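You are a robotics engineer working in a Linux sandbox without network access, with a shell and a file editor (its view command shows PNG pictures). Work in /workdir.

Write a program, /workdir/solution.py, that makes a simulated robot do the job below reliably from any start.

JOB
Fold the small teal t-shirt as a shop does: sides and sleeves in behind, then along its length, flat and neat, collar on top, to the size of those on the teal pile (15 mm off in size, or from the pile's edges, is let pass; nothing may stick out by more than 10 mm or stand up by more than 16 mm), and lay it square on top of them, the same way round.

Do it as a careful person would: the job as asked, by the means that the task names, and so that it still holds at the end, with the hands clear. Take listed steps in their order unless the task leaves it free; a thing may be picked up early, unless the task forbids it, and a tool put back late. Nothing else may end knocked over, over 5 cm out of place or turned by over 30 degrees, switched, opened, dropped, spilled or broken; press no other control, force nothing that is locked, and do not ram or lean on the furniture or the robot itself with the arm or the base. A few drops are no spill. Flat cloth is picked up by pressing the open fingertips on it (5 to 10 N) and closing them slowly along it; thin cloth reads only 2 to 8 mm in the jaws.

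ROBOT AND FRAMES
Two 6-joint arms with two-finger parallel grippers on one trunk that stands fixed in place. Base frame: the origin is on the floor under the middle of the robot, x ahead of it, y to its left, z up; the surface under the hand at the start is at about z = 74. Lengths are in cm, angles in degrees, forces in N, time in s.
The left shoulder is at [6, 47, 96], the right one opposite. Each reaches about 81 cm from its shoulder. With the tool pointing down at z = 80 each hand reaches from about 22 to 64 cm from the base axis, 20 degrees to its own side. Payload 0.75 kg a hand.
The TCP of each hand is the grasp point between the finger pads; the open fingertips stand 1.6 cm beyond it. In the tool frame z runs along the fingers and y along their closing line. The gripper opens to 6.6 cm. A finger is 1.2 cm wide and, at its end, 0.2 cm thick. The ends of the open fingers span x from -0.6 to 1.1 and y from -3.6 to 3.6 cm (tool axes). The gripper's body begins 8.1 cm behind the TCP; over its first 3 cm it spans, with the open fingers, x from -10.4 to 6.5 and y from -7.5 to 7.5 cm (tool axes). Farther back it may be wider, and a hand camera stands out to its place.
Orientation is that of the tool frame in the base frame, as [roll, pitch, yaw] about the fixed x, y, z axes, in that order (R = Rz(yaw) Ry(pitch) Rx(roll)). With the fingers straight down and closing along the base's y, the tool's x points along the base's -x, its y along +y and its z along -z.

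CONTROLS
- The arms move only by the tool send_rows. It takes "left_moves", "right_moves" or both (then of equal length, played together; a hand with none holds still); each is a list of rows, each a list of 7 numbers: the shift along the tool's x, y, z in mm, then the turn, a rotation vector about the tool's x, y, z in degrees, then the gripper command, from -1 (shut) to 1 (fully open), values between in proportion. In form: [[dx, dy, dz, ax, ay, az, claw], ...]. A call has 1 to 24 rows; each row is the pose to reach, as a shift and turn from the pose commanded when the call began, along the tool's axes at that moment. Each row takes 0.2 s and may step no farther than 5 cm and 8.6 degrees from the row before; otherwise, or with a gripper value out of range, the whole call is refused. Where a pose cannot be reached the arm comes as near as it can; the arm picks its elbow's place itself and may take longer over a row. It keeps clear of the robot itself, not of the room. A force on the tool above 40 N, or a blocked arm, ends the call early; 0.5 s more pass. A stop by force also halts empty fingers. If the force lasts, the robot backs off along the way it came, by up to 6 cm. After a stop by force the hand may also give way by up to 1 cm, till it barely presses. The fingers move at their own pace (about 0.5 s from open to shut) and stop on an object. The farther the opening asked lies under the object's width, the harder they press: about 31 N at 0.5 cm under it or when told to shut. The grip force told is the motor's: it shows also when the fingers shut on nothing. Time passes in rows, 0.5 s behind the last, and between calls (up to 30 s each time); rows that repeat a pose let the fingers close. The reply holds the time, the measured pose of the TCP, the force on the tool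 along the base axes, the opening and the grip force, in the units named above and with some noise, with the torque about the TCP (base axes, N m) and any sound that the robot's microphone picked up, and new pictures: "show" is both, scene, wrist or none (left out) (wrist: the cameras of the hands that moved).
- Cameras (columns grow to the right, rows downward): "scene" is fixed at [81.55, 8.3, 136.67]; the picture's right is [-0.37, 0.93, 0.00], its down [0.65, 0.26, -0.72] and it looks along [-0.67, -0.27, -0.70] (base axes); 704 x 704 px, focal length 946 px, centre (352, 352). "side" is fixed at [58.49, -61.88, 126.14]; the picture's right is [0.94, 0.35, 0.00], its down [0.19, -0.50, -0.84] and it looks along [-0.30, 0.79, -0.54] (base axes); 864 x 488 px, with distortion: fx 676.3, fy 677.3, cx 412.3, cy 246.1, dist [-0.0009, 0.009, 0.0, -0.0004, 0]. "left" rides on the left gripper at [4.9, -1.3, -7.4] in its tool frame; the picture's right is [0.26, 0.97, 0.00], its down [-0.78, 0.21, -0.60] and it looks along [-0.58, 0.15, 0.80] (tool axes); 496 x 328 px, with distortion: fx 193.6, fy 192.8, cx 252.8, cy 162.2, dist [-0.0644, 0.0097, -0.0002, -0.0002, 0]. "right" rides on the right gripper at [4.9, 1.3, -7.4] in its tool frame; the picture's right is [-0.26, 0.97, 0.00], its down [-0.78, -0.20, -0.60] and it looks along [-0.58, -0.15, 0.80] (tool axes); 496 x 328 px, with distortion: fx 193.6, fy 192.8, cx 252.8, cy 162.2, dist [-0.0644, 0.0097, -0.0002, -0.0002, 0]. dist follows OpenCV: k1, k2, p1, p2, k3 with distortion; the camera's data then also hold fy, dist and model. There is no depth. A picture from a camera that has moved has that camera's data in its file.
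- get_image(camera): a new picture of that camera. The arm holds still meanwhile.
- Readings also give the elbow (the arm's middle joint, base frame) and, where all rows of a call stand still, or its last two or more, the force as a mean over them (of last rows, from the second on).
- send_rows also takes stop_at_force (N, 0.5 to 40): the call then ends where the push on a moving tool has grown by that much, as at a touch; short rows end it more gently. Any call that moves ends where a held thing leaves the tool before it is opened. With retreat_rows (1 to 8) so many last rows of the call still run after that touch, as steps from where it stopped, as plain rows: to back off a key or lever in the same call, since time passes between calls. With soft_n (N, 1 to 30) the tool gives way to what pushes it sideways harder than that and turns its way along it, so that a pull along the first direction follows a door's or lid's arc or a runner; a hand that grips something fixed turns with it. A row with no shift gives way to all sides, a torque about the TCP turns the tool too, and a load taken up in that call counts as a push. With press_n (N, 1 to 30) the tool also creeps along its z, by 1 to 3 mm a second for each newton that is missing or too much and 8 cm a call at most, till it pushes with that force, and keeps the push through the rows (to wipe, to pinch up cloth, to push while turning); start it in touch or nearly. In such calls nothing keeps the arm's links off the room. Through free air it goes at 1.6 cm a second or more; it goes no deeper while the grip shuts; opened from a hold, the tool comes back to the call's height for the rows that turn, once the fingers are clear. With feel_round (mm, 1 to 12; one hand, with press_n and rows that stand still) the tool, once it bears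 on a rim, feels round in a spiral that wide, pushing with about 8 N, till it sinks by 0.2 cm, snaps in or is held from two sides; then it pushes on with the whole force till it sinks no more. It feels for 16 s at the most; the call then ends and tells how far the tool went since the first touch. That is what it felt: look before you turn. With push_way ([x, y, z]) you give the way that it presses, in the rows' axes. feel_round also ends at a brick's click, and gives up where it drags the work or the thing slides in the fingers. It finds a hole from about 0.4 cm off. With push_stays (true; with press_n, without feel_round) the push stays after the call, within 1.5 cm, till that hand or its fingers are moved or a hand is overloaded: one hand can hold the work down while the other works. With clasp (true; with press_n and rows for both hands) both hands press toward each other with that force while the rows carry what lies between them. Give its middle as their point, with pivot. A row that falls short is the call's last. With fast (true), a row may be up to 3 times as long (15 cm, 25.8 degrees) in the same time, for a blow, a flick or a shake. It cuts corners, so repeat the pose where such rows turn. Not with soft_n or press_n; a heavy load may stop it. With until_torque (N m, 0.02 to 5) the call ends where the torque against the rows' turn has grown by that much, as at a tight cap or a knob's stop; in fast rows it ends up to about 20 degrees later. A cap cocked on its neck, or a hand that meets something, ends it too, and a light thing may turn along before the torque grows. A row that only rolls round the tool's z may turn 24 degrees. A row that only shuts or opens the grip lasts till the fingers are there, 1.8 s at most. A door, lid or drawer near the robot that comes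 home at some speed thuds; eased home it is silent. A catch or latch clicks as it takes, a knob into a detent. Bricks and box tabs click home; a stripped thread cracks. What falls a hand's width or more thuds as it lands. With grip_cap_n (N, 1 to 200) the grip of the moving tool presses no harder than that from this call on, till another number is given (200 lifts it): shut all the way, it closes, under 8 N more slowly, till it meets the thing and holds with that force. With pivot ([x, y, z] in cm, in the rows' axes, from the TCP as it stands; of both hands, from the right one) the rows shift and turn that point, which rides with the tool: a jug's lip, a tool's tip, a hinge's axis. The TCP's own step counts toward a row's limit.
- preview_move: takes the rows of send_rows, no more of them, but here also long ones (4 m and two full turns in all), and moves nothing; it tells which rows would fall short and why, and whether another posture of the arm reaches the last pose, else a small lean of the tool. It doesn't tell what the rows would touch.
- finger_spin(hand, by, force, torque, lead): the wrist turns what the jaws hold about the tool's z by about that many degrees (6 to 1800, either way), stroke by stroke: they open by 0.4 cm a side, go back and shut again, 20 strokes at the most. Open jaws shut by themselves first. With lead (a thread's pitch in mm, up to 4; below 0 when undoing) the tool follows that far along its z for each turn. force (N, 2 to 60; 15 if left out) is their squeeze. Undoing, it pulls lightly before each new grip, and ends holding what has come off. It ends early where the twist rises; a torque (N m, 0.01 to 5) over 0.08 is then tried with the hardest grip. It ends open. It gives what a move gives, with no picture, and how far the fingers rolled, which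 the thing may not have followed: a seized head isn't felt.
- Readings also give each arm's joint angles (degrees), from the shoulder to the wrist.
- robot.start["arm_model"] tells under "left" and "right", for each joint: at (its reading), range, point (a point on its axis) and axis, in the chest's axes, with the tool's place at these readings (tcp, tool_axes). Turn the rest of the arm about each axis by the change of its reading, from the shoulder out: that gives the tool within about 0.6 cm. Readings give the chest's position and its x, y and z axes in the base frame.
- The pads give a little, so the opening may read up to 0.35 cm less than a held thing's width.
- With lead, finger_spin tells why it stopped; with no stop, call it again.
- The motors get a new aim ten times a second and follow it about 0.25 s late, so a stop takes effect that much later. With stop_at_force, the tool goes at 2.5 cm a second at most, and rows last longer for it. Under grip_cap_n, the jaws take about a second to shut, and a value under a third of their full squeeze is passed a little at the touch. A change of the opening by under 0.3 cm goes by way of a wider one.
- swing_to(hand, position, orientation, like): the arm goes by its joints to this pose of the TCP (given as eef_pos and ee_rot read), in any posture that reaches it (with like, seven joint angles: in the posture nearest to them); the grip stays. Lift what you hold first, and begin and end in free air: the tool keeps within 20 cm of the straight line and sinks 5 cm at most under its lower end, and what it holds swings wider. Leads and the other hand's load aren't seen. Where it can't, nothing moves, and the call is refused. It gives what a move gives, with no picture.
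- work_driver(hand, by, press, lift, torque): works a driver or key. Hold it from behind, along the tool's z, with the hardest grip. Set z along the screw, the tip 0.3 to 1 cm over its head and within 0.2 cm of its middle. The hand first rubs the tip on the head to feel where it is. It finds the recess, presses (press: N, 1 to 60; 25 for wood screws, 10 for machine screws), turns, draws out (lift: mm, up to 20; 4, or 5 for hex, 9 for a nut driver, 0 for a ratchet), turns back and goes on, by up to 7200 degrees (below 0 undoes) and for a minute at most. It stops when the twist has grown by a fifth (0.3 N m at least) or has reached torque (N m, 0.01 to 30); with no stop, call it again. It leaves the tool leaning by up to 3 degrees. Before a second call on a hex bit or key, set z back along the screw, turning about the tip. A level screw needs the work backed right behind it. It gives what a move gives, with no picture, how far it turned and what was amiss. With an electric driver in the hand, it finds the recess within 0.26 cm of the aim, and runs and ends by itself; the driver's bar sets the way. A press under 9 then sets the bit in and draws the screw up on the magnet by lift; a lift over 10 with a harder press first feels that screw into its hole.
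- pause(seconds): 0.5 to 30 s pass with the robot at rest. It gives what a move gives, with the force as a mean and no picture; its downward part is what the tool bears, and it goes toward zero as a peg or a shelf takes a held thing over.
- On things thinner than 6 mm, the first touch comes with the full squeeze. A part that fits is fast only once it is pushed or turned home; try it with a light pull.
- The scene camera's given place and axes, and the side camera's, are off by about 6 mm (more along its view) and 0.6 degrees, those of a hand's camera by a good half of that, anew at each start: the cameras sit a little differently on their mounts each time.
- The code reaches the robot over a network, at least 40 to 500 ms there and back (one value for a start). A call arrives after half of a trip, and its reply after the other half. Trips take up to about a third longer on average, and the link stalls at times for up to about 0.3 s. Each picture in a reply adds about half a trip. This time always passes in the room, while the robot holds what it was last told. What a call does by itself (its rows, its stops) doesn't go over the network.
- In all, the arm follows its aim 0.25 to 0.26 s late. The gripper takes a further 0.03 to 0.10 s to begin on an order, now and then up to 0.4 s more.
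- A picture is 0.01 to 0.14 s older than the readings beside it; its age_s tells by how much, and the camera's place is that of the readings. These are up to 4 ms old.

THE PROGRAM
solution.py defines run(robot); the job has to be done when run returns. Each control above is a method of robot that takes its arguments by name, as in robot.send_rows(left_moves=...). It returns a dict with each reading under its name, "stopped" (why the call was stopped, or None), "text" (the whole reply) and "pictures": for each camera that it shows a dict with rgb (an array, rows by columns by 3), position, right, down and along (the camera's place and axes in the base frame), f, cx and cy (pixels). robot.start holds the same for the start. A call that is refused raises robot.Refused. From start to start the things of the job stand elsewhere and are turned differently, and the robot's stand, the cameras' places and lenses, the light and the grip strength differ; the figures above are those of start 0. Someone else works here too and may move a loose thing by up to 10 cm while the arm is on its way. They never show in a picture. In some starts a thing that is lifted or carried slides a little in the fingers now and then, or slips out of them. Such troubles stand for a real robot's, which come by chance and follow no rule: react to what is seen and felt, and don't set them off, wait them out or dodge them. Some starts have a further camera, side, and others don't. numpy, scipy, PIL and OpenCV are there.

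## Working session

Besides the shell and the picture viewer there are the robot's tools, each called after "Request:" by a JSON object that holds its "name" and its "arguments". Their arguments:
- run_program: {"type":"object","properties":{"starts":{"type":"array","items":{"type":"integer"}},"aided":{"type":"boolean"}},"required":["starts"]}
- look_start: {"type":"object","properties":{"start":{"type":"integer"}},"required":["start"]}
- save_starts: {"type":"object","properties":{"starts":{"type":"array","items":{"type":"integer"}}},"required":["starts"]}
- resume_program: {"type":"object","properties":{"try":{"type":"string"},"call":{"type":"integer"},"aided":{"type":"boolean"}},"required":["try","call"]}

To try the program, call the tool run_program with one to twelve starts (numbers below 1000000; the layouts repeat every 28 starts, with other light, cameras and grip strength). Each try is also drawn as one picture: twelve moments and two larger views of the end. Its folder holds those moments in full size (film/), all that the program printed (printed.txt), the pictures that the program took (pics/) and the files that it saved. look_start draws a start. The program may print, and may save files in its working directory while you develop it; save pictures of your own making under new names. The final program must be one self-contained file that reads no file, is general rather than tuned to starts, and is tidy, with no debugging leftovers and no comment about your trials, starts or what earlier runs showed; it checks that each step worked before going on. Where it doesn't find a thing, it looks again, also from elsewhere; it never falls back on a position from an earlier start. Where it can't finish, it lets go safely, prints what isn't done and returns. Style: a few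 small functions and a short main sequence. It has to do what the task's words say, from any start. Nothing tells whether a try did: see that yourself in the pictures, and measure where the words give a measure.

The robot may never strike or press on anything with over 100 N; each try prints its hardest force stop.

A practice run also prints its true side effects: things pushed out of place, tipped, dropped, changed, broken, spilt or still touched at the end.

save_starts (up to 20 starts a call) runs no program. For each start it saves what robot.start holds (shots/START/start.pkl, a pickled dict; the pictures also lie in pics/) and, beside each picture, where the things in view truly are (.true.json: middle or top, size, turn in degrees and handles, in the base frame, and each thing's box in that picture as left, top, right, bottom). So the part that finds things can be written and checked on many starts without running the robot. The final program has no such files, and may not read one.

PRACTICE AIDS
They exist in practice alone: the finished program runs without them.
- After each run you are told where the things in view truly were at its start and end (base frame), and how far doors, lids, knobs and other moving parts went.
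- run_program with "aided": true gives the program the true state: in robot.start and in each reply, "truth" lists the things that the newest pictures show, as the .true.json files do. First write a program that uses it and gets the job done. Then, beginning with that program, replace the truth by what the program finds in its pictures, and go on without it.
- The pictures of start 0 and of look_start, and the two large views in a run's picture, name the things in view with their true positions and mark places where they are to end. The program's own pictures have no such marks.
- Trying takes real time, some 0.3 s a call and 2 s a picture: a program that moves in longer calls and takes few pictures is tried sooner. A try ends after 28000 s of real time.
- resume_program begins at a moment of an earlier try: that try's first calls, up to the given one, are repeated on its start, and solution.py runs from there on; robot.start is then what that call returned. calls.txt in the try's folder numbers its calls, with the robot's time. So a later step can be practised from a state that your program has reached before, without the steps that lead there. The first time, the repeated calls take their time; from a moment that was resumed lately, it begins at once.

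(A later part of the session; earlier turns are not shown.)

```bash
cd /workdir && sed -n 1,480p solution.py
```

```text
"""Fold the teal t-shirt as a shop does and lay it on the teal pile. Lengths are in cm, angles in degrees.

The shirt lies on its front. Its sides are folded in and its hem is laid on its collar; then it is lifted by
that fold and laid on the pile the other side up.
"""
import re
from contextlib import suppress

import cv2
import numpy as np
from scipy.ndimage import map_coordinates

TABLE = 74.0
SIDE = {"left": 1, "right": -1}
UP = np.array([0.0, 0.0, 1.0])
TIP = np.array([0.25, 0.0, 1.6])  # middle of the fingertips in the tool frame
CAMERA = {"left": np.array([4.9, -1.3, -7.4]), "right": np.array([4.9, 1.3, -7.4])}  # in the tool frame
WRIST = np.array([0.0, 0.0, -20.0])  # where the wrist's axes meet, in the tool frame
ARM_LENGTH = 60.58  # from the shoulder to the wrist
OPEN = 6.6

# Half the outline of the flat shirt: (along it from the hem, to its left, height of the edge).
HALF_SHIRT = [(0, 15.15, 0.3), (23.25, 15.2, 0.15), (21.6, 18.95, 0.25), (29.8, 24.15, 0.25), (30.9, 23.15, 0.2),
              (33.95, 17.85, 0.15), (36.45, 12.75, 0.15), (39.07, 6.45, 0.1), (40.25, 5.05, 0.1), (39.1, 3.0, 0.15),
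              (38.75, 0.8, 0.15)]
# The same for the top shirt of the pile, from its middle.
HALF_PILE = [(-9.5, 7, 5.35), (-8.5, 8, 5.35), (7, 8.65, 5.35), (8.2, 5.6, 5.35), (9.5, 4.5, 5.35), (8.6, 2.2, 5.35)]
PILE_HEIGHT = 6.1


class Trouble(Exception):
    """A step cannot be done."""


class Moved(Trouble):
    """The cloth no longer lies where it was seen."""


# ---------------------------------------------------------------- geometry

def turn(vector):
    """Rotation matrix of a rotation vector in degrees."""
    return cv2.Rodrigues(np.radians(np.asarray(vector, float)))[0]


def turn_vector(matrix):
    return np.degrees(cv2.Rodrigues(matrix)[0].ravel())


def place(frame, points):
    """Base coordinates of points given in a frame (x, y, yaw) that lies on the table."""
    return np.asarray(points, float) @ turn(UP * frame[2]).T + [frame[0], frame[1], TABLE]


def pointing(yaw, ahead=0.0, aside=0.0):
    """Tool axes: fingers down and closing across the heading yaw, then leant to point ahead and to the left."""
    return turn(UP * yaw) @ turn([0, -ahead, 0]) @ turn([aside, 0, 0]) @ np.diag([-1.0, 1.0, -1.0])


def mirrored(half):
    half = np.array(half, float)
    return np.vstack([half, half[::-1] * [1, -1, 1]])


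# ---------------------------------------------------------------- arms

class Arm:
    """Kinematics of one arm, with the errors of its readings and the lag of its soft joints."""
    JOINTS = [0, 1, 3, 4, 5, 6]
    # Expected size of the errors: joint zeros, arm's foot, camera's turn and shift on its mount, blur of edges.
    ERROR_SIZE = np.array([1.2, 0.3, 0.3, 3, 2, 3.5, 0.6, 0.6, 0.3, 0.3, 0.3, 0.3, 0.25, 0.25, 0.2, 0.5])

    def __init__(self, name, start):
        model = start["arm_model"][name]
        self.name = name
        self.axes = np.array(model["axis"])[self.JOINTS]
        self.points = np.array(model["point"])[self.JOINTS] + start["chest position"]
        self.zero = np.array(model["at"])[self.JOINTS]
        self.limits = np.array(model["range"])[self.JOINTS]
        self.tool = turn(turn_vector(np.array(model["tool_axes"]).T @ pointing(0))) @ pointing(0)
        self.tcp = np.array(model["tcp"]) + start["chest position"]
        self.error = np.zeros(len(self.ERROR_SIZE))
        self.q = self.aim = self.zero
        self.gap = self.opening = start[name + "_finger_gap"]
        self.goal = self.tip()
        self.sunk = np.zeros(3)  # how far pressing has taken the commanded pose beyond the true one

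    def forward(self, q):
        """TCP, tool axes and Jacobian at the joint angles q."""
        axes, points, rot, shift = [], [], np.eye(3), np.zeros(3)
        for axis, point, angle in zip(self.axes, self.points, q - self.zero):
            axes.append(rot @ axis)
            points.append(rot @ point + shift)
            rot = rot @ turn(axis * angle)
            shift = points[-1] - rot @ point
        tcp = rot @ self.tcp + shift
        return tcp, rot @ self.tool, np.hstack([np.radians(np.cross(axes, tcp - points)), axes]).T

    def inverse(self, tcp, rot, q):
        for _ in range(20):
            at, axes, jac = self.forward(q)
            miss = np.r_[tcp - at, turn_vector(rot @ axes.T)]
            if np.abs(miss).max() < 0.005:
                break
            q = q + np.linalg.solve(jac.T @ jac + 1e-4 * np.eye(6), jac.T @ miss).clip(-15, 15)
        return q

    def true_pose(self, q, error):
        tcp, rot, _ = self.forward(q + error[:6])
        return tcp + error[6:9], rot

    def tip(self):
        """Where the fingertips truly are, and the tool's axes."""
        tcp, rot = self.true_pose(self.q, self.error)
        return tcp + rot @ TIP, rot

    def yaw_at(self, tip, rot):
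        """Heading of the hand, counted so that the wrist never has to roll past its stop."""
        own = np.degrees(np.arctan2(*(tip - self.points[1])[1::-1]))
        return own + (np.degrees(np.arctan2(-rot[0, 1], rot[1, 1])) - own + 180) % 360 - 180

    def reaches(self, tip, rot):
        """Whether the elbow stays a little bent there, and the upper arm above its stop."""
        wrist = tip + rot @ (WRIST - TIP) - self.error[6:9] - self.points[1]
        bend = np.degrees(np.arccos(min(1, np.linalg.norm(wrist) / ARM_LENGTH)))
        return bend > 13 and bend + np.degrees(np.arcsin(wrist[2] / np.linalg.norm(wrist))) > 10

    def lean_to_reach(self, tip, rot, level=False):
        """The tool axes, leant just as far as it takes to get there; if asked, so that the fingertips stay level."""
        axis = np.cross(rot[:, 2], tip - self.points[1])
        if level:
            axis = rot[:, 1] * (axis @ rot[:, 1])
        step = turn(0.25 * axis / np.linalg.norm(axis))
        for _ in range(240):
            if self.reaches(tip, rot):
                return rot
            rot = step @ rot
        raise Trouble(f"the {self.name} hand cannot reach {tip.round()}")

    def joints_for(self, tip, rot, near):
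        zeros = self.error[:6]
        q = self.inverse(tip - rot @ TIP - self.error[6:9], rot, near + zeros) - zeros
        if np.any(q < self.limits[:, 0]) or np.any(q > self.limits[:, 1]):
            raise Trouble(f"the {self.name} arm has no posture for {tip.round()}")
        return q

    def lever(self, q):
        return np.linalg.norm((self.forward(q)[0] - self.points[1])[:2])

    def lag_range(self, q):
        """How far weight and friction leave each joint off its aim, after moving forward and backward."""
        lever = self.lever(q)
        return (np.array([-0.06, 0.004 * lever, 0.1, -0.15, -0.2, -0.2]),
                np.array([0.06, 0.03 * lever, 0.85, 0.15, 0.2, 0.2]))

    def aims_for(self, path):
        """Joint aims that make the fingertips follow the path in spite of the lag."""
        q, lag, aims = self.q, self.q - self.aim, []
        for tip, rot, _ in path:
            before, q = q, self.joints_for(tip, rot, q)
            lag = np.clip(lag - 4 * (q - before), *self.lag_range(q))
            aims.append(q - lag)
        return aims

    def rows_for(self, aims, openings):
        origin, axes, _ = self.forward(self.aim)
        origin, self.sunk = origin + self.sunk, np.zeros(3)
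        poses = [self.forward(q)[:2] for q in aims]
        return [np.r_[10 * axes.T @ (tcp - origin), turn_vector(axes.T @ rot), min(1, 2 * opening / OPEN - 1)].tolist()
                for (tcp, rot), opening in zip(poses, openings)]

    def read(self, reply):
        roll, pitch, yaw = reply[self.name + "_ee_rot"]
        rot = turn(UP * yaw) @ turn([0, pitch, 0]) @ turn([roll, 0, 0])
        rounded = np.array(reply[self.name + "_joint angles"])[self.JOINTS]
        self.q = (rounded + self.inverse(np.array(reply[self.name + "_eef_pos"]), rot, rounded)) / 2
        self.aim = self.q - np.clip(self.q - self.aim, *self.lag_range(self.q))
        self.gap = reply[self.name + "_finger_gap"]


class Hands:
    """Moves the fingertips of both arms. A stop is (place of the fingertips, tool axes, opening)."""

    def __init__(self, robot):
        self.robot = robot
        self.arms = {name: Arm(name, robot.start) for name in SIDE}

    def __getitem__(self, name):
        return self.arms[name]

    def send(self, rows, **options):
        try:
            reply = self.robot.send_rows(**{name + "_moves": r for name, r in rows.items()}, **options)
        except self.robot.Refused as refusal:
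            reply = {**self.robot.pause(seconds=0.5), "stopped": str(refusal)}
        for name, arm in self.arms.items():
            arm.read(reply)
            if reply["stopped"]:
                arm.sunk = np.zeros(3)
            elif name in rows and "press_n" in options:
                push = arm.tip()[1] @ options.get("push_way", UP) * options["press_n"]
                arm.sunk = push * (arm.lever(arm.q) / 100) ** 2
        return reply

    def leg(self, ends, step):
        """Equally many poses for each hand on the straight way between its two stops."""
        changes = {}
        for name, (a, b) in ends.items():
            spin = UP * (self[name].yaw_at(*b[:2]) - self[name].yaw_at(*a[:2]))
            changes[name] = b[0] - a[0], spin, turn_vector(a[1].T @ turn(-spin) @ b[1])
        count = int((np.linalg.norm(list(changes.values()), axis=2) / [step, 6, 6]).max()) + 1
        poses = {name: [] for name in ends}
        for name, (a, b) in ends.items():
            shift, spin, tilt = changes[name]
            for t in np.arange(1, count + 1) / count:
                tip, rot = a[0] + t * shift, turn(t * spin) @ a[1] @ turn(t * tilt)
                poses[name].append((tip, self[name].lean_to_reach(tip, rot), b[2]))
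        return poses

    def move(self, stops, speed=18.0, **options):
        """Take each named hand through its list of stops, in step with the other; gives the reason for a halt."""
        paths = {name: [] for name in stops}
        last = {name: (self[name].tip()[0], self[name].goal[1]) for name in stops}
        for together in zip(*stops.values()):
            ahead = dict(zip(stops, together))
            for name, poses in self.leg({name: (last[name], ahead[name]) for name in stops}, 0.2 * speed).items():
                paths[name] += poses
            last = ahead
        aims = {name: np.array([self[name].aim] + self[name].aims_for(paths[name])) for name in stops}
        times = self.row_times(aims)
        if any(self[name].sunk.any() for name in stops):
            times = np.r_[1e-6, times]
        for chunk in np.array_split(times, (len(times) + 23) // 24):
            rows = {}
            for name in stops:
                arm = self[name]
                arm.sunk *= "press_n" not in options
                part = np.array([np.interp(chunk, np.arange(len(joint)), joint) for joint in aims[name].T]).T
                openings = [paths[name][int(np.ceil(t)) - 1][2] for t in chunk]
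                rows[name] = arm.rows_for(part, openings)
                arm.aim, arm.opening, arm.goal = part[-1], openings[-1], last[name][:2]
            reply = self.send(rows, **options)
            if reply["stopped"] or re.search(r"short by ([2-9]|\d\d)", reply["text"]):
                for name in stops:
                    self[name].goal = self[name].tip()
                return reply["stopped"] or "a pose was out of reach"
        return None

    def go(self, stops, speed=18.0):
        """A move that has to get to its end; after a halt the hands try once more."""
        halted = self.move(stops, speed) and self.move({name: way[-1:] for name, way in stops.items()}, 6)
        if halted:
            raise Trouble(f"the hands were halted ({halted})")

    def row_times(self, aims):
        """Where along the lists of aims the rows lie; a step that is too long for one row gets several."""
        sizes = []
        for name, joints in aims.items():
            tcps, rots, _ = zip(*[self[name].forward(q) for q in joints])
            sizes += [np.linalg.norm(np.diff(tcps, axis=0), axis=1) / 4.8, np.abs(np.diff(joints[:, 3])) / 12,
                      [np.linalg.norm(turn_vector(a.T @ b)) / 8.2 for a, b in zip(rots, rots[1:])]]
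        counts = np.max(sizes, axis=0).astype(int) + 1
        return np.concatenate([i + np.arange(1, count + 1) / count for i, count in enumerate(counts)])

    def press(self, name, force, openings, shift=(0, 0, 0)):
        """Press straight down while the fingers go through the openings and the hand shifts."""
        rot = self[name].tip()[1]
        rows = [[*(10 * (i + 1) / len(openings) * rot.T @ shift).tolist(), 0, 0, 0, min(1, 2 * opening / OPEN - 1)]
                for i, opening in enumerate(openings)]
        self[name].opening = openings[-1]
        return self.send({name: rows}, press_n=force, push_way=(-UP @ rot).tolist())["stopped"]

    def look(self, name):
        return View(self[name], self.robot.get_image(camera=name)["pictures"][name])


# ---------------------------------------------------------------- seeing

class View:
    """One picture of a hand camera."""

    def __init__(self, arm, picture):
        self.arm, self.q, self.picture = arm, arm.q, picture
        tcp, rot, _ = arm.forward(arm.q)
        self.mount = rot.T @ (picture["position"] - tcp)
        self.axes = rot.T @ np.array([picture["right"], picture["down"], picture["along"]]).T
        rgb = cv2.GaussianBlur(picture["rgb"].astype(np.float32), (0, 0), 0.8)
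        rgb[self.fingers(arm.gap)] = np.nan
        self.red = rgb[..., 0]
        self.teal = (rgb[..., 1:].mean(-1) - self.red) / (rgb.sum(-1) + 25)

    def fingers(self, gap):
        """Mask of the hand's own fingers."""
        mask = np.zeros(self.picture["rgb"].shape[:2], np.uint8)
        corners = np.array([(0.25 + way * half, gap / 2 + out, z) for way in (-1, 1)
                            for half, thick, z in ((1.1, 0.8, 1.9), (2.7, 2.9, -3.6), (2.7, 2.9, -7))
                            for out in (-0.5, thick)])
        for way in (-1, 1):
            pixels = self.lens((corners * [1, way, 1] - self.mount) @ self.axes)
            cv2.fillConvexPoly(mask, cv2.convexHull(pixels.clip(-3000, 3000).astype(np.int32)), 1)
        return mask > 0

    def lens(self, seen):
        pic = self.picture
        xy = seen[..., :2] / np.maximum(seen[..., 2:], 0.05)
        r2 = np.minimum((xy ** 2).sum(-1, keepdims=True), 4)
        k1, k2, p1, p2, k3 = pic.get("dist", np.zeros(5))
        xy = xy * (1 + r2 * (k1 + r2 * (k2 + r2 * k3)) + 2 * (xy @ [p2, p1])[..., None]) + r2 * [p2, p1]
        return xy * [pic["f"], pic.get("fy", pic["f"])] + [pic["cx"], pic["cy"]]

    def camera(self, error=None):
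        error = self.arm.error if error is None else error
        tcp, rot = self.arm.true_pose(self.q, error)
        return tcp + rot @ (self.mount + error[12:15]), rot @ turn(error[9:12]) @ self.axes

    def pixels(self, points, error=None):
        position, axes = self.camera(error)
        return self.lens((points - position) @ axes)

    def sample(self, pixels):
        """Tealness and red level at these pixels; NaN where the picture does not show them."""
        return [map_coordinates(layer, [pixels[..., 1], pixels[..., 0]], order=1, cval=np.nan)
                for layer in (self.teal, self.red)]

    def cloth(self, points):
        """1 where cloth shows at these points, -1 where something light does, 0 where it is unknown."""
        teal, red = self.sample(self.pixels(points))
        return 1.0 * (teal > 0.09) - ((teal < 0.05) & (red > 70))

    def edges(self, points, normals, reach):
        """Seek a step from cloth to table within reach pixels of the points: which have one, its pixel, its normal."""
        start = self.pixels(points)
        across = (self.pixels(points + 0.1 * np.cross(normals, UP)) - start) @ [[0, -1], [1, 0]]
        across /= np.linalg.norm(across, axis=1, keepdims=True) + 1e-9
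        steps = np.arange(-reach - 4, reach + 4.1, 0.5)
        teal, red = self.sample(start[:, None] + across[:, None] * steps[:, None])
        is_edge = (teal[:, :-16] > 0.09) & (teal[:, 16:] < 0.05) & (red[:, 16:] > np.maximum(60, 1.3 * red[:, :-16]))
        slope = np.nan_to_num(red[:, 9:-7] - red[:, 7:-9])
        best = (slope * is_edge)[:, 1:-1].argmax(1) + 1
        each = np.arange(len(points))
        before, peak, after = (slope[each, best + i] for i in (-1, 0, 1))
        found = is_edge[each, best] & (peak > 4) & (peak >= np.maximum(before, after))
        offset = steps[8 + best] + 0.25 * (after - before) / np.maximum(2 * peak - before - after, 1e-3)
        return found, (start + across * offset[:, None])[found], across[found]


def along_outline(corners, counts):
    """Points on the sides of a clockwise polygon, so many on each, and their outward normals."""
    sides = np.roll(corners, -1, 0) - corners
    normals = np.cross(UP, sides) / np.linalg.norm(sides[:, :2], axis=1, keepdims=True)
    which = np.repeat(np.arange(len(corners)), counts)
    share = np.concatenate([(np.arange(n) + 1) / (n + 1) for n in counts])
    return corners[which] + share[:, None] * sides[which], normals[which]


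def point_counts(corners):
    return (np.linalg.norm(np.roll(corners, -1, 0) - corners, axis=1) / 0.6).astype(int)


def refine(misses, guess, prior, spread, scale):
    """A few robust Gauss-Newton steps on misses(x); prior and spread hold what the data leave open."""
    for _ in range(3):
        miss = misses(guess)
        jac = np.array([misses(guess + 0.01 * step) - miss for step in np.eye(len(guess))]).T / 0.01
        weighted = jac.T / (scale ** 2 + miss ** 2) / 4
        guess = guess - np.linalg.solve(weighted @ jac + np.diag(spread ** -2.0),
                                        weighted @ miss + (guess - prior) / spread ** 2)
    return guess


def edge_misses(view, points, edges, error):
    found, pixels, across = edges
    return ((view.pixels(points[found], error) - pixels) * across).sum(1) + error[15]


def search(views, shape, guess, reach, turns):
    """Shift and turn the polygon shape(guess) to where it best covers the cloth in the views, with table round it."""
    corners = shape(np.r_[0, 0, 0, guess[3:]]) - UP * TABLE
    middle = (corners.max(0) + corners.min(0)) / 2
    steps = np.arange(-reach - 32.0, reach + 33)
    grid = place(guess, middle) + np.stack(np.meshgrid(steps, steps, [0], indexing="ij"), -1)[:, :, 0]
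    seen = np.clip(sum(view.cloth(grid) for view in views), -1, 1).astype(np.float32)
    best = (-np.inf, None)
    for yaw in guess[2] + np.array(turns):
        inside = np.zeros((65, 65), np.float32)
        cv2.fillPoly(inside, [np.round(place((32, 32, yaw), corners - middle)[:, 1::-1]).astype(np.int32)], 1)
        rim = cv2.dilate(inside, np.ones((7, 7))) - inside
        fit = cv2.matchTemplate(seen, inside / inside.sum() - rim / rim.sum(), cv2.TM_CCORR)
        i, j = np.unravel_index(fit.argmax(), fit.shape)
        if fit[i, j] > best[0]:
            best = fit[i, j], np.r_[place((*grid[i + 32, j + 32, :2], yaw), -middle)[:2], yaw, guess[3:]]
    return best[1]


def fit_outline(views, shape, guess, spread, reaches=(24, 16, 8, 3)):
    """Fit the numbers x of the polygon shape(x) to the cloth's edges; also gives the share of it that fits."""
    x, counts = np.array(guess, float), point_counts(shape(guess))
    for reach in reaches:
        edges = [view.edges(*along_outline(shape(x), counts), reach) for view in views]

        def misses(trial):
            points = along_outline(shape(trial), counts)[0]
            return np.concatenate([edge_misses(v, points, e, v.arm.error) for v, e in zip(views, edges)])
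        x = refine(misses, x, np.array(guess, float), np.array(spread, float), reach / 5)
    return x, np.any([found for found, _, _ in edges], axis=0).mean()


def calibrate(hands, views, frame):
    """Fit the errors of both arms together with the frame of the flat shirt; also gives each view's miss in pixels."""
    shirt = mirrored(HALF_SHIRT)
    points, normals = along_outline(shirt, point_counts(shirt))
    spread = np.r_[20, 20, 20, Arm.ERROR_SIZE, Arm.ERROR_SIZE]
    prior = np.r_[frame, np.zeros(len(spread) - 3)]
    x = np.r_[frame, hands["left"].error, hands["right"].error]
    for reach in (30, 20, 10, 5, 3):
        edges = [view.edges(place(x, points), normals @ turn(UP * x[2]).T, reach) for view in views]

        def misses(trial):
            errors = dict(zip(SIDE, np.split(trial[3:], 2)))
            return [edge_misses(v, place(trial, points), e, errors[v.arm.name]) for v, e in zip(views, edges)]
        x = refine(lambda trial: np.concatenate(misses(trial)), x, prior, spread, reach / 5)
        hands["left"].error, hands["right"].error = np.split(x[3:], 2)
    return x[:3], [np.abs(m).mean() if len(m) > 30 else np.inf for m in misses(x)]


# ---------------------------------------------------------------- finding things

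# Where the left hand looks from (x, y, z, yaw, lean ahead, lean aside); the right hand mirrors it.
SURVEY = [(36, 12, 106, 0, -10, 0), (33, 2, 96, 75, 0, 0), (52, 4, 92, 50, 0, -25), (48, 13, 86, 10, -5, 0),
          (38, 24, 94, -45, 25, 0), (29, 8, 87, -70, 0, 0), (42, 4, 94, -160, 0, 0), (44, 10, 100, -90, 0, 0)]
OVERVIEWS = [[(35, 11, 98, 75, -10, 0), (53, 11, 95, 75, -12, 0)],
             [(45, 14, 102, 20, -10, 0), (30, 14, 100, 20, -5, 0)]]
PARK = (38, 32, 100, -30, 0, 0)
NEAREST, NEAREST_CAMERA = 27.3, 20.1  # at a smaller x, a hand or its camera meets the robot's body


def posed(name, spec):
    x, y, z, yaw, ahead, aside = spec
    return np.array([x, SIDE[name] * y, z], float), pointing(SIDE[name] * yaw, ahead, SIDE[name] * aside), OPEN


def park(hands):
    hands.go({name: [posed(name, PARK)] for name in SIDE})


def shirt_outline(x):
    """x: the frame at the middle of the hem, then for each folded side, right first, its width at hem and shoulder."""
    left, right = (np.array([(0, fold[0], 0.6), (41.75 - 0.416 * fold[1], fold[1], 0.5)] + HALF_SHIRT[7:]
                            if len(fold) else HALF_SHIRT) for fold in (x[5:7], x[3:5]))
    return place(x, np.vstack([left, right[::-1] * [1, -1, 1]]))


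def packet_outline(x):
    """x: the frame at the middle of the folded shirt, half its length, and half its width at fold and collar."""
    return place(x, mirrored([(-x[3], x[4], 1), (x[3], x[5], 0.8)]))


def pile_outline(x):
    return place(x, mirrored(HALF_PILE))


def stacked_outline(x):
    """x: as for packet_outline, of the shirt on the pile."""
    return place(x, mirrored([(-x[3], x[4], 7), (x[3] - 2.1, x[5], 7.7), (x[3] - 1.2, 6.4, 7.7), (x[3], 5, 7.3),
                              (x[3] - 1.3, 2.2, 7.3)]))


def survey(hands):
    """Find the flat shirt, and learn from its outline how far the arms are off their readings."""
    for _ in range(3):
        park(hands)
        views = []
        for name in SIDE:
            for spec in SURVEY + [PARK]:
                hands.move({name: [posed(name, spec)] * 2})
                views.append(hands.look(name))
        frame = search(views, shirt_outline, np.array([25.0, 0, 0]), 30, range(-180, 180, 4))
        frame, misses = calibrate(hands, views, frame)
        if np.percentile(misses, 80, method="lower") < 1:
            return frame
```

```bash
cd /workdir && sed -n 480,961p solution.py
```

```text
            return frame
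        for arm in hands.arms.values():
            arm.error = 0 * arm.error
    raise Trouble("no flat teal shirt was found")


def look_over_table(hands, _, attempt):
    views = []
    for spec in OVERVIEWS[attempt]:
        hands.move({name: [posed(name, spec)] * 2 for name in SIDE})
        views += [hands.look(name) for name in SIDE]
    return views


def look_over_pile(hands, frame, attempt):
    views = []
    for ahead, aside, yaw in ((6, 0, -70), (0, -6, -10), (0, 6, 20), (-6, 0, 90)):
        rot = pointing(yaw + 30 * attempt, -12)
        camera = np.array([max(frame[0] + ahead, NEAREST), frame[1] + aside, TABLE + 30 + 2 * attempt])
        hands.move({"right": [(camera + rot @ (TIP - CAMERA["right"]), rot, OPEN)] * 2})
        views.append(hands.look("right"))
    return views


def locate(hands, what, shape, guess, look=look_over_table, reach=12, turns=(0,)):
    """The numbers x with which shape(x) fits the thing near the guess; looks again from elsewhere if it fits poorly."""
    x = guess = np.array(guess, float)
    views, spread = [], np.r_[5, 5, 10, np.full(len(x) - 3, 2.5)]
    for attempt, least in enumerate((0.8, 0.55)):
        views += look(hands, x, attempt)
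        starts = [search(views, shape, guess, reach + 8 * attempt, range(angle - 21, angle + 22, 3)) for angle in turns]
        fits = [fit_outline(views, shape, start, spread) for start in starts]
        x, share = max(fits, key=lambda fit: fit[1])
        if share > least:
            return x
    raise Trouble(f"the {what} is not to be seen in its proper shape")


# ---------------------------------------------------------------- handling

def shifted(stop, by):
    return (stop[0] + by, *stop[1:])


def raised(stop, height):
    return shifted(stop, UP * height)


def heading(yaw):
    return turn(UP * yaw)[:, 0]


def is_near(frame, goal, leeway):
    return np.all(np.abs(frame[:3] - goal) < leeway)


def drag(hands, start, goal, contacts):
    """Press the fingertips on the cloth, slide it to the goal, then turn it; gives the frame that the hands got to.

    A contact is a stop in the cloth's frame.
    """
    def stop(name, frame):
        spot, rot, opening = contacts[name]
        tip = place(frame, spot)
        return tip, hands[name].lean_to_reach(tip - 2 * UP, turn(UP * frame[2]) @ rot, level=True), opening

    ways = {name: [stop(name, frame) for frame in (start, np.r_[goal[:2], start[2]], goal)] for name in contacts}
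    hands.go({name: [raised(way[0], height) for height in (10, 4, 0.8)] for name, way in ways.items()})
    hands.move({name: [(*hands[name].tip(), way[0][2])] * 6 for name, way in ways.items()}, press_n=3)
    hands.move({name: [(np.r_[tip[:2], hands[name].tip()[0][2]], rot, opening) for tip, rot, opening in way[1:]]
                for name, way in ways.items()}, speed=5, press_n=3)
    left = hands["left"]
    yaw = start[2] + left.yaw_at(*left.tip()) - left.yaw_at(*ways["left"][0][:2])
    reached = np.r_[place((*left.tip()[0][:2], yaw), -np.array(contacts["left"][0]))[:2], yaw]
    hands.go({name: [(hands[name].tip()[0] + (0, aside * SIDE[name], height), hands[name].tip()[1], way[0][2])
                     for aside, height in ((0, 2), (0, 6), (9, 13))] for name, way in ways.items()})
    return reached


def pat(hands, frame, height, spots, goal=None):
    """Press the cloth flat with both hands, drawing it toward the goal if there is one.

    A spot is (along the cloth, to either side of its middle, opening).
    """
    downward = {"press_n": 3, "push_way": (-UP @ pointing(0, 42)).tolist()}
    for along, across, opening in spots:
        points = {name: (along, side * across, height) for name, side in SIDE.items()}
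        stops = {name: (place(frame, points[name]), pointing(frame[2] - 90 * side, 42), opening)
                 for name, side in SIDE.items()}
        hands.go({name: [raised(stop, 4), stop] for name, stop in stops.items()}, 12)
        hands.move({name: [(*hands[name].tip(), opening)] * 7 for name in SIDE}, **downward)
        if goal is not None:
            pull = {name: 1.3 * (place(goal, points[name]) - stops[name][0]) for name in SIDE}  # the arms give way
            hands.move({name: [shifted((*hands[name].tip(), opening), pull[name])] * 2 for name in SIDE}, 3, **downward)
            stops = {name: shifted(stops[name], pull[name]) for name in SIDE}
        hands.go({name: [raised(stop, 4)] for name, stop in stops.items()}, 10)


class Grip:
    """A pinch at the cloth's edge: one fingertip stands bite inside it, the other comes over the table from outside.

    The hand has the heading yaw; outside is to its left if side is 1, and to its right if it is -1.
    It leans ahead by lean, and dips its outer finger by dip. With all layers in the jaws, they read more than least.
    The hand follows the edge only as far as it lies more than leeway from where it is expected.
    """

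    def __init__(self, arm, edge, yaw, side, bite, least=0.12, lean=0.0, dip=2.5, leeway=0.0):
        self.arm, self.name, self.edge, self.side = arm, arm.name, edge, side
        self.bite, self.least, self.dip, self.leeway = bite, least, dip, leeway
        self.rot, self.ahead, self.out = pointing(yaw, lean), heading(yaw), heading(yaw + 90 * side)

    def spot(self):
        """Where the inner fingertip stands."""
        return np.r_[(self.edge - self.out * self.bite)[:2], TABLE]

    def stop(self):
        span = self.bite + 1.3
        away = (self.edge - self.arm.points[1]) * [1, 1, 0]
        tip = self.spot() + self.out * span / 2 - 0.25 * away / np.linalg.norm(away)
        rot = self.rot
        for spot in (tip - UP, self.spot()):
            rot = self.arm.lean_to_reach(spot, rot, level=True)
        return tip, turn(-self.ahead * self.side * self.dip) @ rot, span

    def hover(self):
        return (*raised(self.stop(), 8)[:2], OPEN)

    def keep_off_body(self, way):
        """Move the pinch this way along the edge till the hand's camera clears the robot's body."""
        for _ in range(3):
            tip, rot, _ = raised(self.stop(), 1)
            tcp, rot, _ = self.arm.forward(self.arm.joints_for(tip, self.arm.lean_to_reach(tip, rot), self.arm.q))
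            self.edge = self.edge + way * max(0, NEAREST_CAMERA - (tcp + rot @ CAMERA[self.name])[0])

    def find_edge(self, view):
        steps = np.arange(-3.5, 3.5, 0.05)
        lines = self.edge + steps[:, None, None] * self.out + np.linspace(-0.4, 0.4, 5)[:, None] * self.ahead
        shift = steps[np.cumsum(view.cloth(lines).sum(1)).argmax()]
        if abs(shift) > 3:
            raise Moved("the shirt does not stay where it was seen")
        self.edge = self.edge + (shift - np.clip(shift, -self.leeway, self.leeway)) * self.out

    def closing_shift(self):
        """How the hand moves as it shuts, so that the outer fingertip stays on the table and does the travelling."""
        return -self.arm.gap * (0.65 * self.out + 0.5 * np.sin(np.radians(self.dip)) * UP)

    def holds(self):
        return 0.07 < self.arm.gap < 1.8


def pinch(hands, grip):
    """Gather the cloth against the inner fingertip; bite deeper if the fingers get too little of it."""
    name, arm = grip.name, grip.arm
    for attempt in range(4):
        if arm.tip()[0][2] < TABLE + 3:
            hands.move({name: [(*raised(arm.tip(), 1), 0)] * 2})
            release(hands, {name: grip.out})
        hands.go({name: [grip.hover()] * 2})
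        grip.find_edge(hands.look(name))
        hands.go({name: [raised(grip.stop(), height) for height in (5, 3, grip.edge[2] - TABLE + 0.6)]}, 10)
        hands.press(name, 4, [arm.opening] * 6)
        for _ in range(3):
            steps = list(np.linspace(arm.gap, 0, int(arm.gap / 0.32) + 1)[1:]) + [0, 0]
            if not hands.press(name, 4, steps, grip.closing_shift()):
                break
        if grip.holds() and (arm.gap >= grip.least or attempt > 1):
            return
        grip.bite += 0.4
    raise Trouble(f"the {name} hand gets no hold of the cloth")


def follow(hands, grips, stop, points, speed=10):
    """Take the hands through stop(grip, *point) for all points, going on after a halt; tells if they still hold."""
    for _ in range(4):
        ways = {grip.name: [stop(grip, *point) for point in points] for grip in grips}
        halted = hands.move(ways, speed)
        held = all(grip.holds() for grip in grips)
        if not halted or not held:
            return held
        nearest = np.argmin([np.linalg.norm(tip - grips[0].arm.tip()[0]) for tip, _, _ in ways[grips[0].name]])
        points = points[min(nearest + 1, len(points) - 1):]
    raise Trouble(f"the hands keep being halted ({halted})")


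def lift(hands, grips, stop, points):
    """Pinch and raise the cloth; if a hand loses it, lay it back and take hold again."""
    for _ in range(3):
        for grip in grips:
            if not grip.holds():
                pinch(hands, grip)
        if follow(hands, grips, stop, points):
            return
        hands.move({grip.name: [(grip.spot() + UP * (0.8 if grip.holds() else 5), grip.stop()[1], 0)]
                    for grip in grips}, 10)
        for grip in grips:
            grip.bite += 0 if grip.holds() else 0.4
    raise Trouble("the cloth keeps slipping from the fingers")


def carry(hands, grips, stop, points, speed=10):
    if not follow(hands, grips, stop, points, speed):
        raise Trouble("the cloth slipped from the fingers")


def release(hands, outs, opening=2.6):
    """Open the fingers and brush the pinched edge out flat, each hand in its direction."""
    hands.go({name: [(hands[name].goal[0] + out * far + UP * high, hands[name].goal[1], opening)
                     for far, high in ((0.2, 0.1), (0.9, 0.3), (2.9, 1.1), (3, 6))] for name, out in outs.items()}, 7)


def let_go(hands):
    """Lower what the hands hold, open them and take them clear."""
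    ways = {}
    for name, arm in hands.arms.items():
        tip, rot = arm.tip()
        if arm.opening == 0:
            tip[2] = min(tip[2], TABLE + PILE_HEIGHT + 4)
        ways[name] = [(tip, rot, arm.opening)] + [(tip + UP * height, rot, 4) for height in (0, 0, 1, 8)]
    with suppress(Trouble):
        hands.move(ways, 8)
        park(hands)


# ---------------------------------------------------------------- folding

WORK_PLACE = np.array([26.9, 0.6, 0.0])  # frame of the shirt at which both hands reach its hem and its sleeves
PACKET_PLACE = np.array([38.0, 11.0, 180.0])
HEM_CREASE, SLEEVE_CREASE = 8.2, 9.65  # the line about which a side swings, from the middle of the shirt
CROSS_CREASE = 20.65  # the line about which the hem swings, from the hem
HALF_WIDTHS = [7.4, 8.7]  # of the shirt with its sides folded in, at hem and shoulder
PACKET_SIZE = [9.8, 8.3, 8.8]  # as packet_outline takes it
STRIP_PATS = [(11.5, 6.6, 5), (3.5, 6.1, 4)]


def slide_shirt(hands, shirt):
    """Draw the shirt to the work place by its leading edge, so that it stays smooth: sideways, then lengthways."""
    for attempt in range(6):
        if is_near(shirt, WORK_PLACE, np.array([1.0, 1.6, 3.0]) * (1 + 0.12 * attempt)):
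            return shirt
        goal = WORK_PLACE + [0.6, 0, 0]  # pressing fingertips give way a little toward the robot
        way, flat = goal[:2] - shirt[:2], len(shirt) == 3
        if flat and abs(way[1]) < 5:
            along = 22 + 10 * way[0] / max(4, np.linalg.norm(way))
            contacts = {name: ((along, 13 * side, 0.1), pointing(-40 * side), 4) for name, side in SIDE.items()}
        else:
            side = 1 if way[1] > 0 else -1
            far, near = ("left", "right")[::side]
            contacts = {far: ((31, side * (14 if flat else 5), 0.1), pointing(-60 * side), 4),
                        near: ((10, side * (10 if flat else 3), 0.1), pointing(80 * side), 4)}
            if flat and abs(way[0]) > 0.6 * abs(way[1]):
                goal = np.r_[shirt[0], goal[1:]]
        shirt = locate(hands, "shirt", shirt_outline, np.r_[drag(hands, shirt, goal, contacts), shirt[3:]])
    raise Trouble("the shirt does not slide to where both hands reach it")


def check_fold(hands, what, shape, expected):
    found = locate(hands, what, shape, expected)
    if np.abs(found - expected)[3:].max() > 3:
        raise Trouble("a fold has not come to lie where it should")
    return found


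def fold_side(hands, shirt, side):
    """Fold one side in, with one hand at its cuff and the other at the corner of the hem.

    The hem goes in farther than the sleeve, as it spreads again when the shirt is turned over.
    """
    far, near = ("left", "right")[::side]
    yaw, inward = shirt[2], heading(shirt[2] - 90 * side)
    cuff = Grip(hands[far], place(shirt, (27.5, 22.7 * side, 0.3)), yaw + 32 * side, side, bite=1.6)
    hem = Grip(hands[near], place(shirt, (1.9, 15.15 * side, 0.3)), yaw + 30 * side, side, bite=1.75, dip=4.5)

    def stop(grip, share, up):
        crease = place(shirt, (0, side * (HEM_CREASE if grip is hem else SLEEVE_CREASE), 0))
        reach = (crease - grip.spot()) @ inward
        tip = grip.spot() + inward * 2 * share * reach + UP * (0.3 + up * reach)
        if grip is hem:
            tilt = turn([22 * side * share, 0, 0]) @ turn(UP * -33 * side * share)
            return tip + UP * 0.7 * share, tilt @ grip.stop()[1], 0
        return tip + UP * (1.7 + 0.4 * side) * share, pointing(yaw + 32 * side * (1 - 2 * share)), 0

    hands.go({far: [raised(cuff.hover(), 6)], near: [(np.array([33, -10 * side, 92]), *hem.hover()[1:])]})
    hem.keep_off_body(heading(yaw))
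    hands.go({far: [cuff.hover()], near: [hem.hover()]})
    lift(hands, [cuff, hem], stop, [(0.1, 0.35), (0.3, 0.65), (0.5, 0.76)])
    follow(hands, [cuff, hem], stop, [(0.725, 0.42), (0.9, 0.08), (1, 0)])
    release(hands, {far: heading(yaw - 125 * side), near: inward})
    hands.go({name: [(hands[name].goal[0] + [0, 20 * own, 8], pointing(0), OPEN)] for name, own in SIDE.items()})
    return check_fold(hands, "shirt", shirt_outline, np.r_[shirt, HALF_WIDTHS])


def fold_length(hands, strip):
    """Flatten the side folds, then lay the hem on the collar, holding it by both corners."""
    yaw, ahead = strip[2], heading(strip[2])
    widths = {"right": strip[3:5], "left": strip[5:7]}
    grips = [Grip(hands[name], place(strip, (0, side * (widths[name][0] - 1.1), 0.4)), yaw - 120 * side, -side,
                  bite=1.8, least=0.17, lean=38, dip=3) for name, side in SIDE.items()]
    hem_middle, shoulder_middle = (widths["left"] - widths["right"]) / 2
    skew = heading(yaw + 90) * (shoulder_middle - hem_middle - 0.25)

    def stop(grip, share, up):
        reach = (place(strip, (CROSS_CREASE, 0, 0)) - grip.spot()) @ ahead
        tip = grip.spot() + share * (2 * reach * ahead + skew + UP * 2.2) + UP * up * reach
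        return tip, turn(UP * -60 * grip.side * share) @ grip.stop()[1], 0

    beside = {name: [posed(name, (50, 18, 92, -40, 10, 0))] for name in SIDE}
    hands.go(beside)
    pat(hands, strip, 1.2, STRIP_PATS)
    hands.go({grip.name: [(grip.hover()[0] + [4, 6 * SIDE[grip.name], 2], *grip.hover()[1:]), grip.hover()]
              for grip in grips})
    lift(hands, grips, stop, [(0.05, 0.2), (0.25, 0.55), (0.5, 0.85)])
    follow(hands, grips, stop, [(0.65, 0.8), (0.825, 0.45), (0.94, 0.17), (1, 0)])
    release(hands, {name: heading(yaw + 30 * side) for name, side in SIDE.items()})
    hands.go(beside)
    middle = place(strip, (30, shoulder_middle, 0))
    return check_fold(hands, "folded shirt", packet_outline, np.r_[middle[:2], yaw, PACKET_SIZE])


def turn_packet(hands, packet):
    """Slide the folded shirt round till its fold lies ahead, so that turning it over brings the collar ahead."""
    for _ in range(5):
        if is_near(packet, PACKET_PLACE, (2, 2, 7)):
            return packet
        goal = np.r_[PACKET_PLACE[:2], packet[2] + np.clip(PACKET_PLACE[2] - packet[2], -110, 110)]
        park(hands)
        reached = drag(hands, packet, goal, {"left": (UP * 1.5, pointing(-50 - packet[2]), OPEN)})
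        packet = locate(hands, "folded shirt", packet_outline, np.r_[reached, packet[3:]])
    raise Trouble("the folded shirt does not slide round")


# ---------------------------------------------------------------- stacking

HALF_SPAN = 5.8  # the hands hold the fold this far to either side of its middle
TOP_PATS = [(-7.3, 7, 2), (-7.3, 3.2, 2), (-1.5, 6.7, 4), (5, 6.7, 3.5), (5, 3.2, 3.5), (-1, 3.2, 4),
            (-3, 7.6, 2), (2, 5, 2), (-7, 7.2, 2)]
HOME_LEEWAY = (3.5, 2.5, 20)


def find_pile(hands):
    """Search the table to the right of the work place for the pile, turned any way."""
    park(hands)
    return locate(hands, "pile", pile_outline, [38, -43, 0], look_over_pile, 22, range(-135, 181, 45))


def travel(pile, goal):
    """How far the pile goes toward its collar and to its left, and how far it turns, on an arc to the goal."""
    return turn(-UP * (pile[2] + goal[2]) / 2) @ (goal[:3] - pile[:3])


def shared_place(pile):
    """The frame within reach of both hands to which the pile is shoved most easily."""
    places = [np.array([x, -17.0, yaw]) for x in range(35, 43) for yaw in range(-8, 21, 2)]
    return min(places, key=lambda goal: abs(travel(pile, goal)[0]) + 0.3 * abs(goal[0] - 38) + 0.05 * abs(goal[2] - 8))


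def shove(hands, pile, goal):
    """Push the lowest shirt of the pile from its side along an arc, allowing for the fingers' slip along that side."""
    arm = hands["right"]
    forward, leftward, angle = travel(pile, goal)
    side, slip = -np.sign(leftward), np.clip(0.5 * forward, -3, 3)
    along = np.clip((53 * np.radians(angle) + 9 * side * forward) / leftward - slip / 2, -3.5, 3)
    along = max(along, NEAREST - place(pile, (0, 12 * side, 0))[0])
    way = []
    for t in np.linspace(-3 / abs(leftward), 1, 7):
        chord = turn(UP * angle * (t - 1) / 2) @ (goal - pile[:3]) * np.sinc(t * angle / 360) / np.sinc(angle / 360)
        frame = pile[:3] + t * np.r_[chord[:2], angle]
        tip = place(frame, (along + t * slip, 9 * side, 1))
        way.append((tip, arm.lean_to_reach(tip, pointing(frame[2] - 90 * side, 40), level=True), OPEN))
    if not hands.move({"right": [raised(way[0], height) for height in (15, 3, 1, 0)]}):
        hands.move({"right": way[1:]}, 6)
    tip, rot = arm.tip()
    hands.go({"right": [(tip + 2 * heading(goal[2] + 90 * side) + UP * height, rot, OPEN) for height in (1, 15)]})


def move_pile(hands, pile, goal, shape, leeway):
    """Shove the pile till it is near the goal; a miss along its length takes a stroke aside and one back."""
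    for _ in range(4):
        if is_near(pile, goal, leeway):
            return pile
        forward, leftward, _ = travel(pile, goal)
        aside = np.r_[place(goal, (0, 12 * np.sign(-30 - goal[1]), 0))[:2], goal[2]]
        aim = goal if abs(leftward) > max(2, 2 * abs(forward)) else aside
        shove(hands, pile, aim)
        pile = locate(hands, "pile", shape, np.r_[aim, pile[3:]], look_over_pile)
    raise Trouble("the pile does not slide")


def stack(hands, packet, pile):
    """Lift the folded shirt by its fold, lay it on the pile the other side up, and pat it flat."""
    edge = np.r_[place(packet, (0.3 - packet[3], 0, 0))[:2], packet[2] - 180]
    grips = [Grip(hands[name], place(edge, (0, HALF_SPAN * side, 1)), edge[2] - 90 * side, side,
                  bite=3.5, least=0.42, lean=30, dip=4, leeway=1) for name, side in SIDE.items()]

    def stop(grip, frame, along, height, laying=False):
        rot = turn(UP * frame[2]) @ turn([0, -8 * laying, 0]) @ pointing(-90 * grip.side, 30)
        if frame is edge:
            return place(edge, (along - grip.bite, HALF_SPAN * grip.side, height)), rot, 0
        height += PILE_HEIGHT + 0.3 * laying * grip.side  # the outstretched left arm sags
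        return place(pile, (along + grip.bite, HALF_SPAN * grip.side - 0.3, height)), rot, 0

    hands.go({grip.name: [raised(grip.hover(), 8), grip.hover()] for grip in grips})
    lift(hands, grips, stop, [(edge, -1, 3), (edge, -6, 8)])
    carry(hands, grips, stop, [(edge, -10, 15), (edge, -10, 25), (pile, 9, 22)])
    carry(hands, grips, stop, [(pile, 8, 17.8), (pile, 6, 15.8), (pile, 1, 12.8)], 8)
    follow(hands, grips, stop, [(pile, -4, 8.4, True), (pile, -8, 4.6, True), (pile, -9.8, 2.1, True)], 7)
    release(hands, {name: -heading(pile[2]) for name in SIDE}, 3.5)
    pat(hands, pile, PILE_HEIGHT + 1.8, TOP_PATS)


def inspect_stack(hands, pile):
    """How the shirt lies on the pile, and how far its worst corner is from where it belongs."""
    park(hands)
    top = locate(hands, "shirt on the pile", stacked_outline, np.r_[pile, 10, 8, 9], look_over_pile)
    return top, np.linalg.norm(stacked_outline(top) - stacked_outline(np.r_[pile, top[3:]]), axis=1).max()


def square_up(hands, pile):
    """If the shirt lies askew or off the pile's edges, draw it into place by its shoulders; gives its sizes."""
    top, off = inspect_stack(hands, pile)
    for leeway in (1.3, 1.7):
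        if off > leeway:
            pat(hands, top, PILE_HEIGHT + 1.8, [(4, 5, 4)], goal=pile)
            top, off = inspect_stack(hands, pile)
    length, width = 2 * top[3], 2 * max(top[4:])
    if off > 2 or abs(length - 19.9) > 1.5 or abs(width - 18) > 1.5:
        print(f"Not done: matching the pile; the shirt is {length:.1f} by {width:.1f} cm, a corner {off:.1f} cm off.")
    return top[3:]


# ---------------------------------------------------------------- the job

def fetch_shirt(hands, shirt):
    return slide_shirt(hands, locate(hands, "shirt", shirt_outline, shirt))


def fetch_packet(hands, packet):
    return turn_packet(hands, locate(hands, "folded shirt", packet_outline, packet))


def persist(hands, step, fetch, cloth, *more):
    """Do the step; if the cloth turns out to have been moved, fetch it back and begin the step again."""
    for _ in range(2):
        try:
            return step(hands, cloth, *more)
        except Moved:
            let_go(hands)
            cloth = fetch(hands, cloth)
    return step(hands, cloth, *more)


def fold_shirt(hands):
    shirt = slide_shirt(hands, survey(hands))
    for side in (-1, 1):
        shirt = persist(hands, fold_side, fetch_shirt, shirt, side)
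    return turn_packet(hands, persist(hands, fold_length, fetch_shirt, shirt))


def put_on_pile(hands, packet):
    """Only one hand reaches the pile, so it is slid to where both do, and back afterwards."""
    home = find_pile(hands)
    pile = move_pile(hands, home, shared_place(home), pile_outline, (2.2, 2.2, 10))
    try:
        persist(hands, stack, fetch_packet, packet, pile)
        sizes = square_up(hands, pile)
    except Trouble:
        let_go(hands)
        move_pile(hands, pile, home, pile_outline, HOME_LEEWAY)
        raise
    move_pile(hands, np.r_[pile, sizes], home, stacked_outline, HOME_LEEWAY)


def run(robot):
    hands = Hands(robot)
    left_to_do = "folding the shirt and laying it on the pile"
    try:
        packet = fold_shirt(hands)
        left_to_do = "laying the shirt on the pile, with the pile in its place"
        put_on_pile(hands, packet)
        park(hands)
    except (Trouble, robot.Refused) as trouble:
        print(f"Not done: {left_to_do}; {trouble}.")
        let_go(hands)
```

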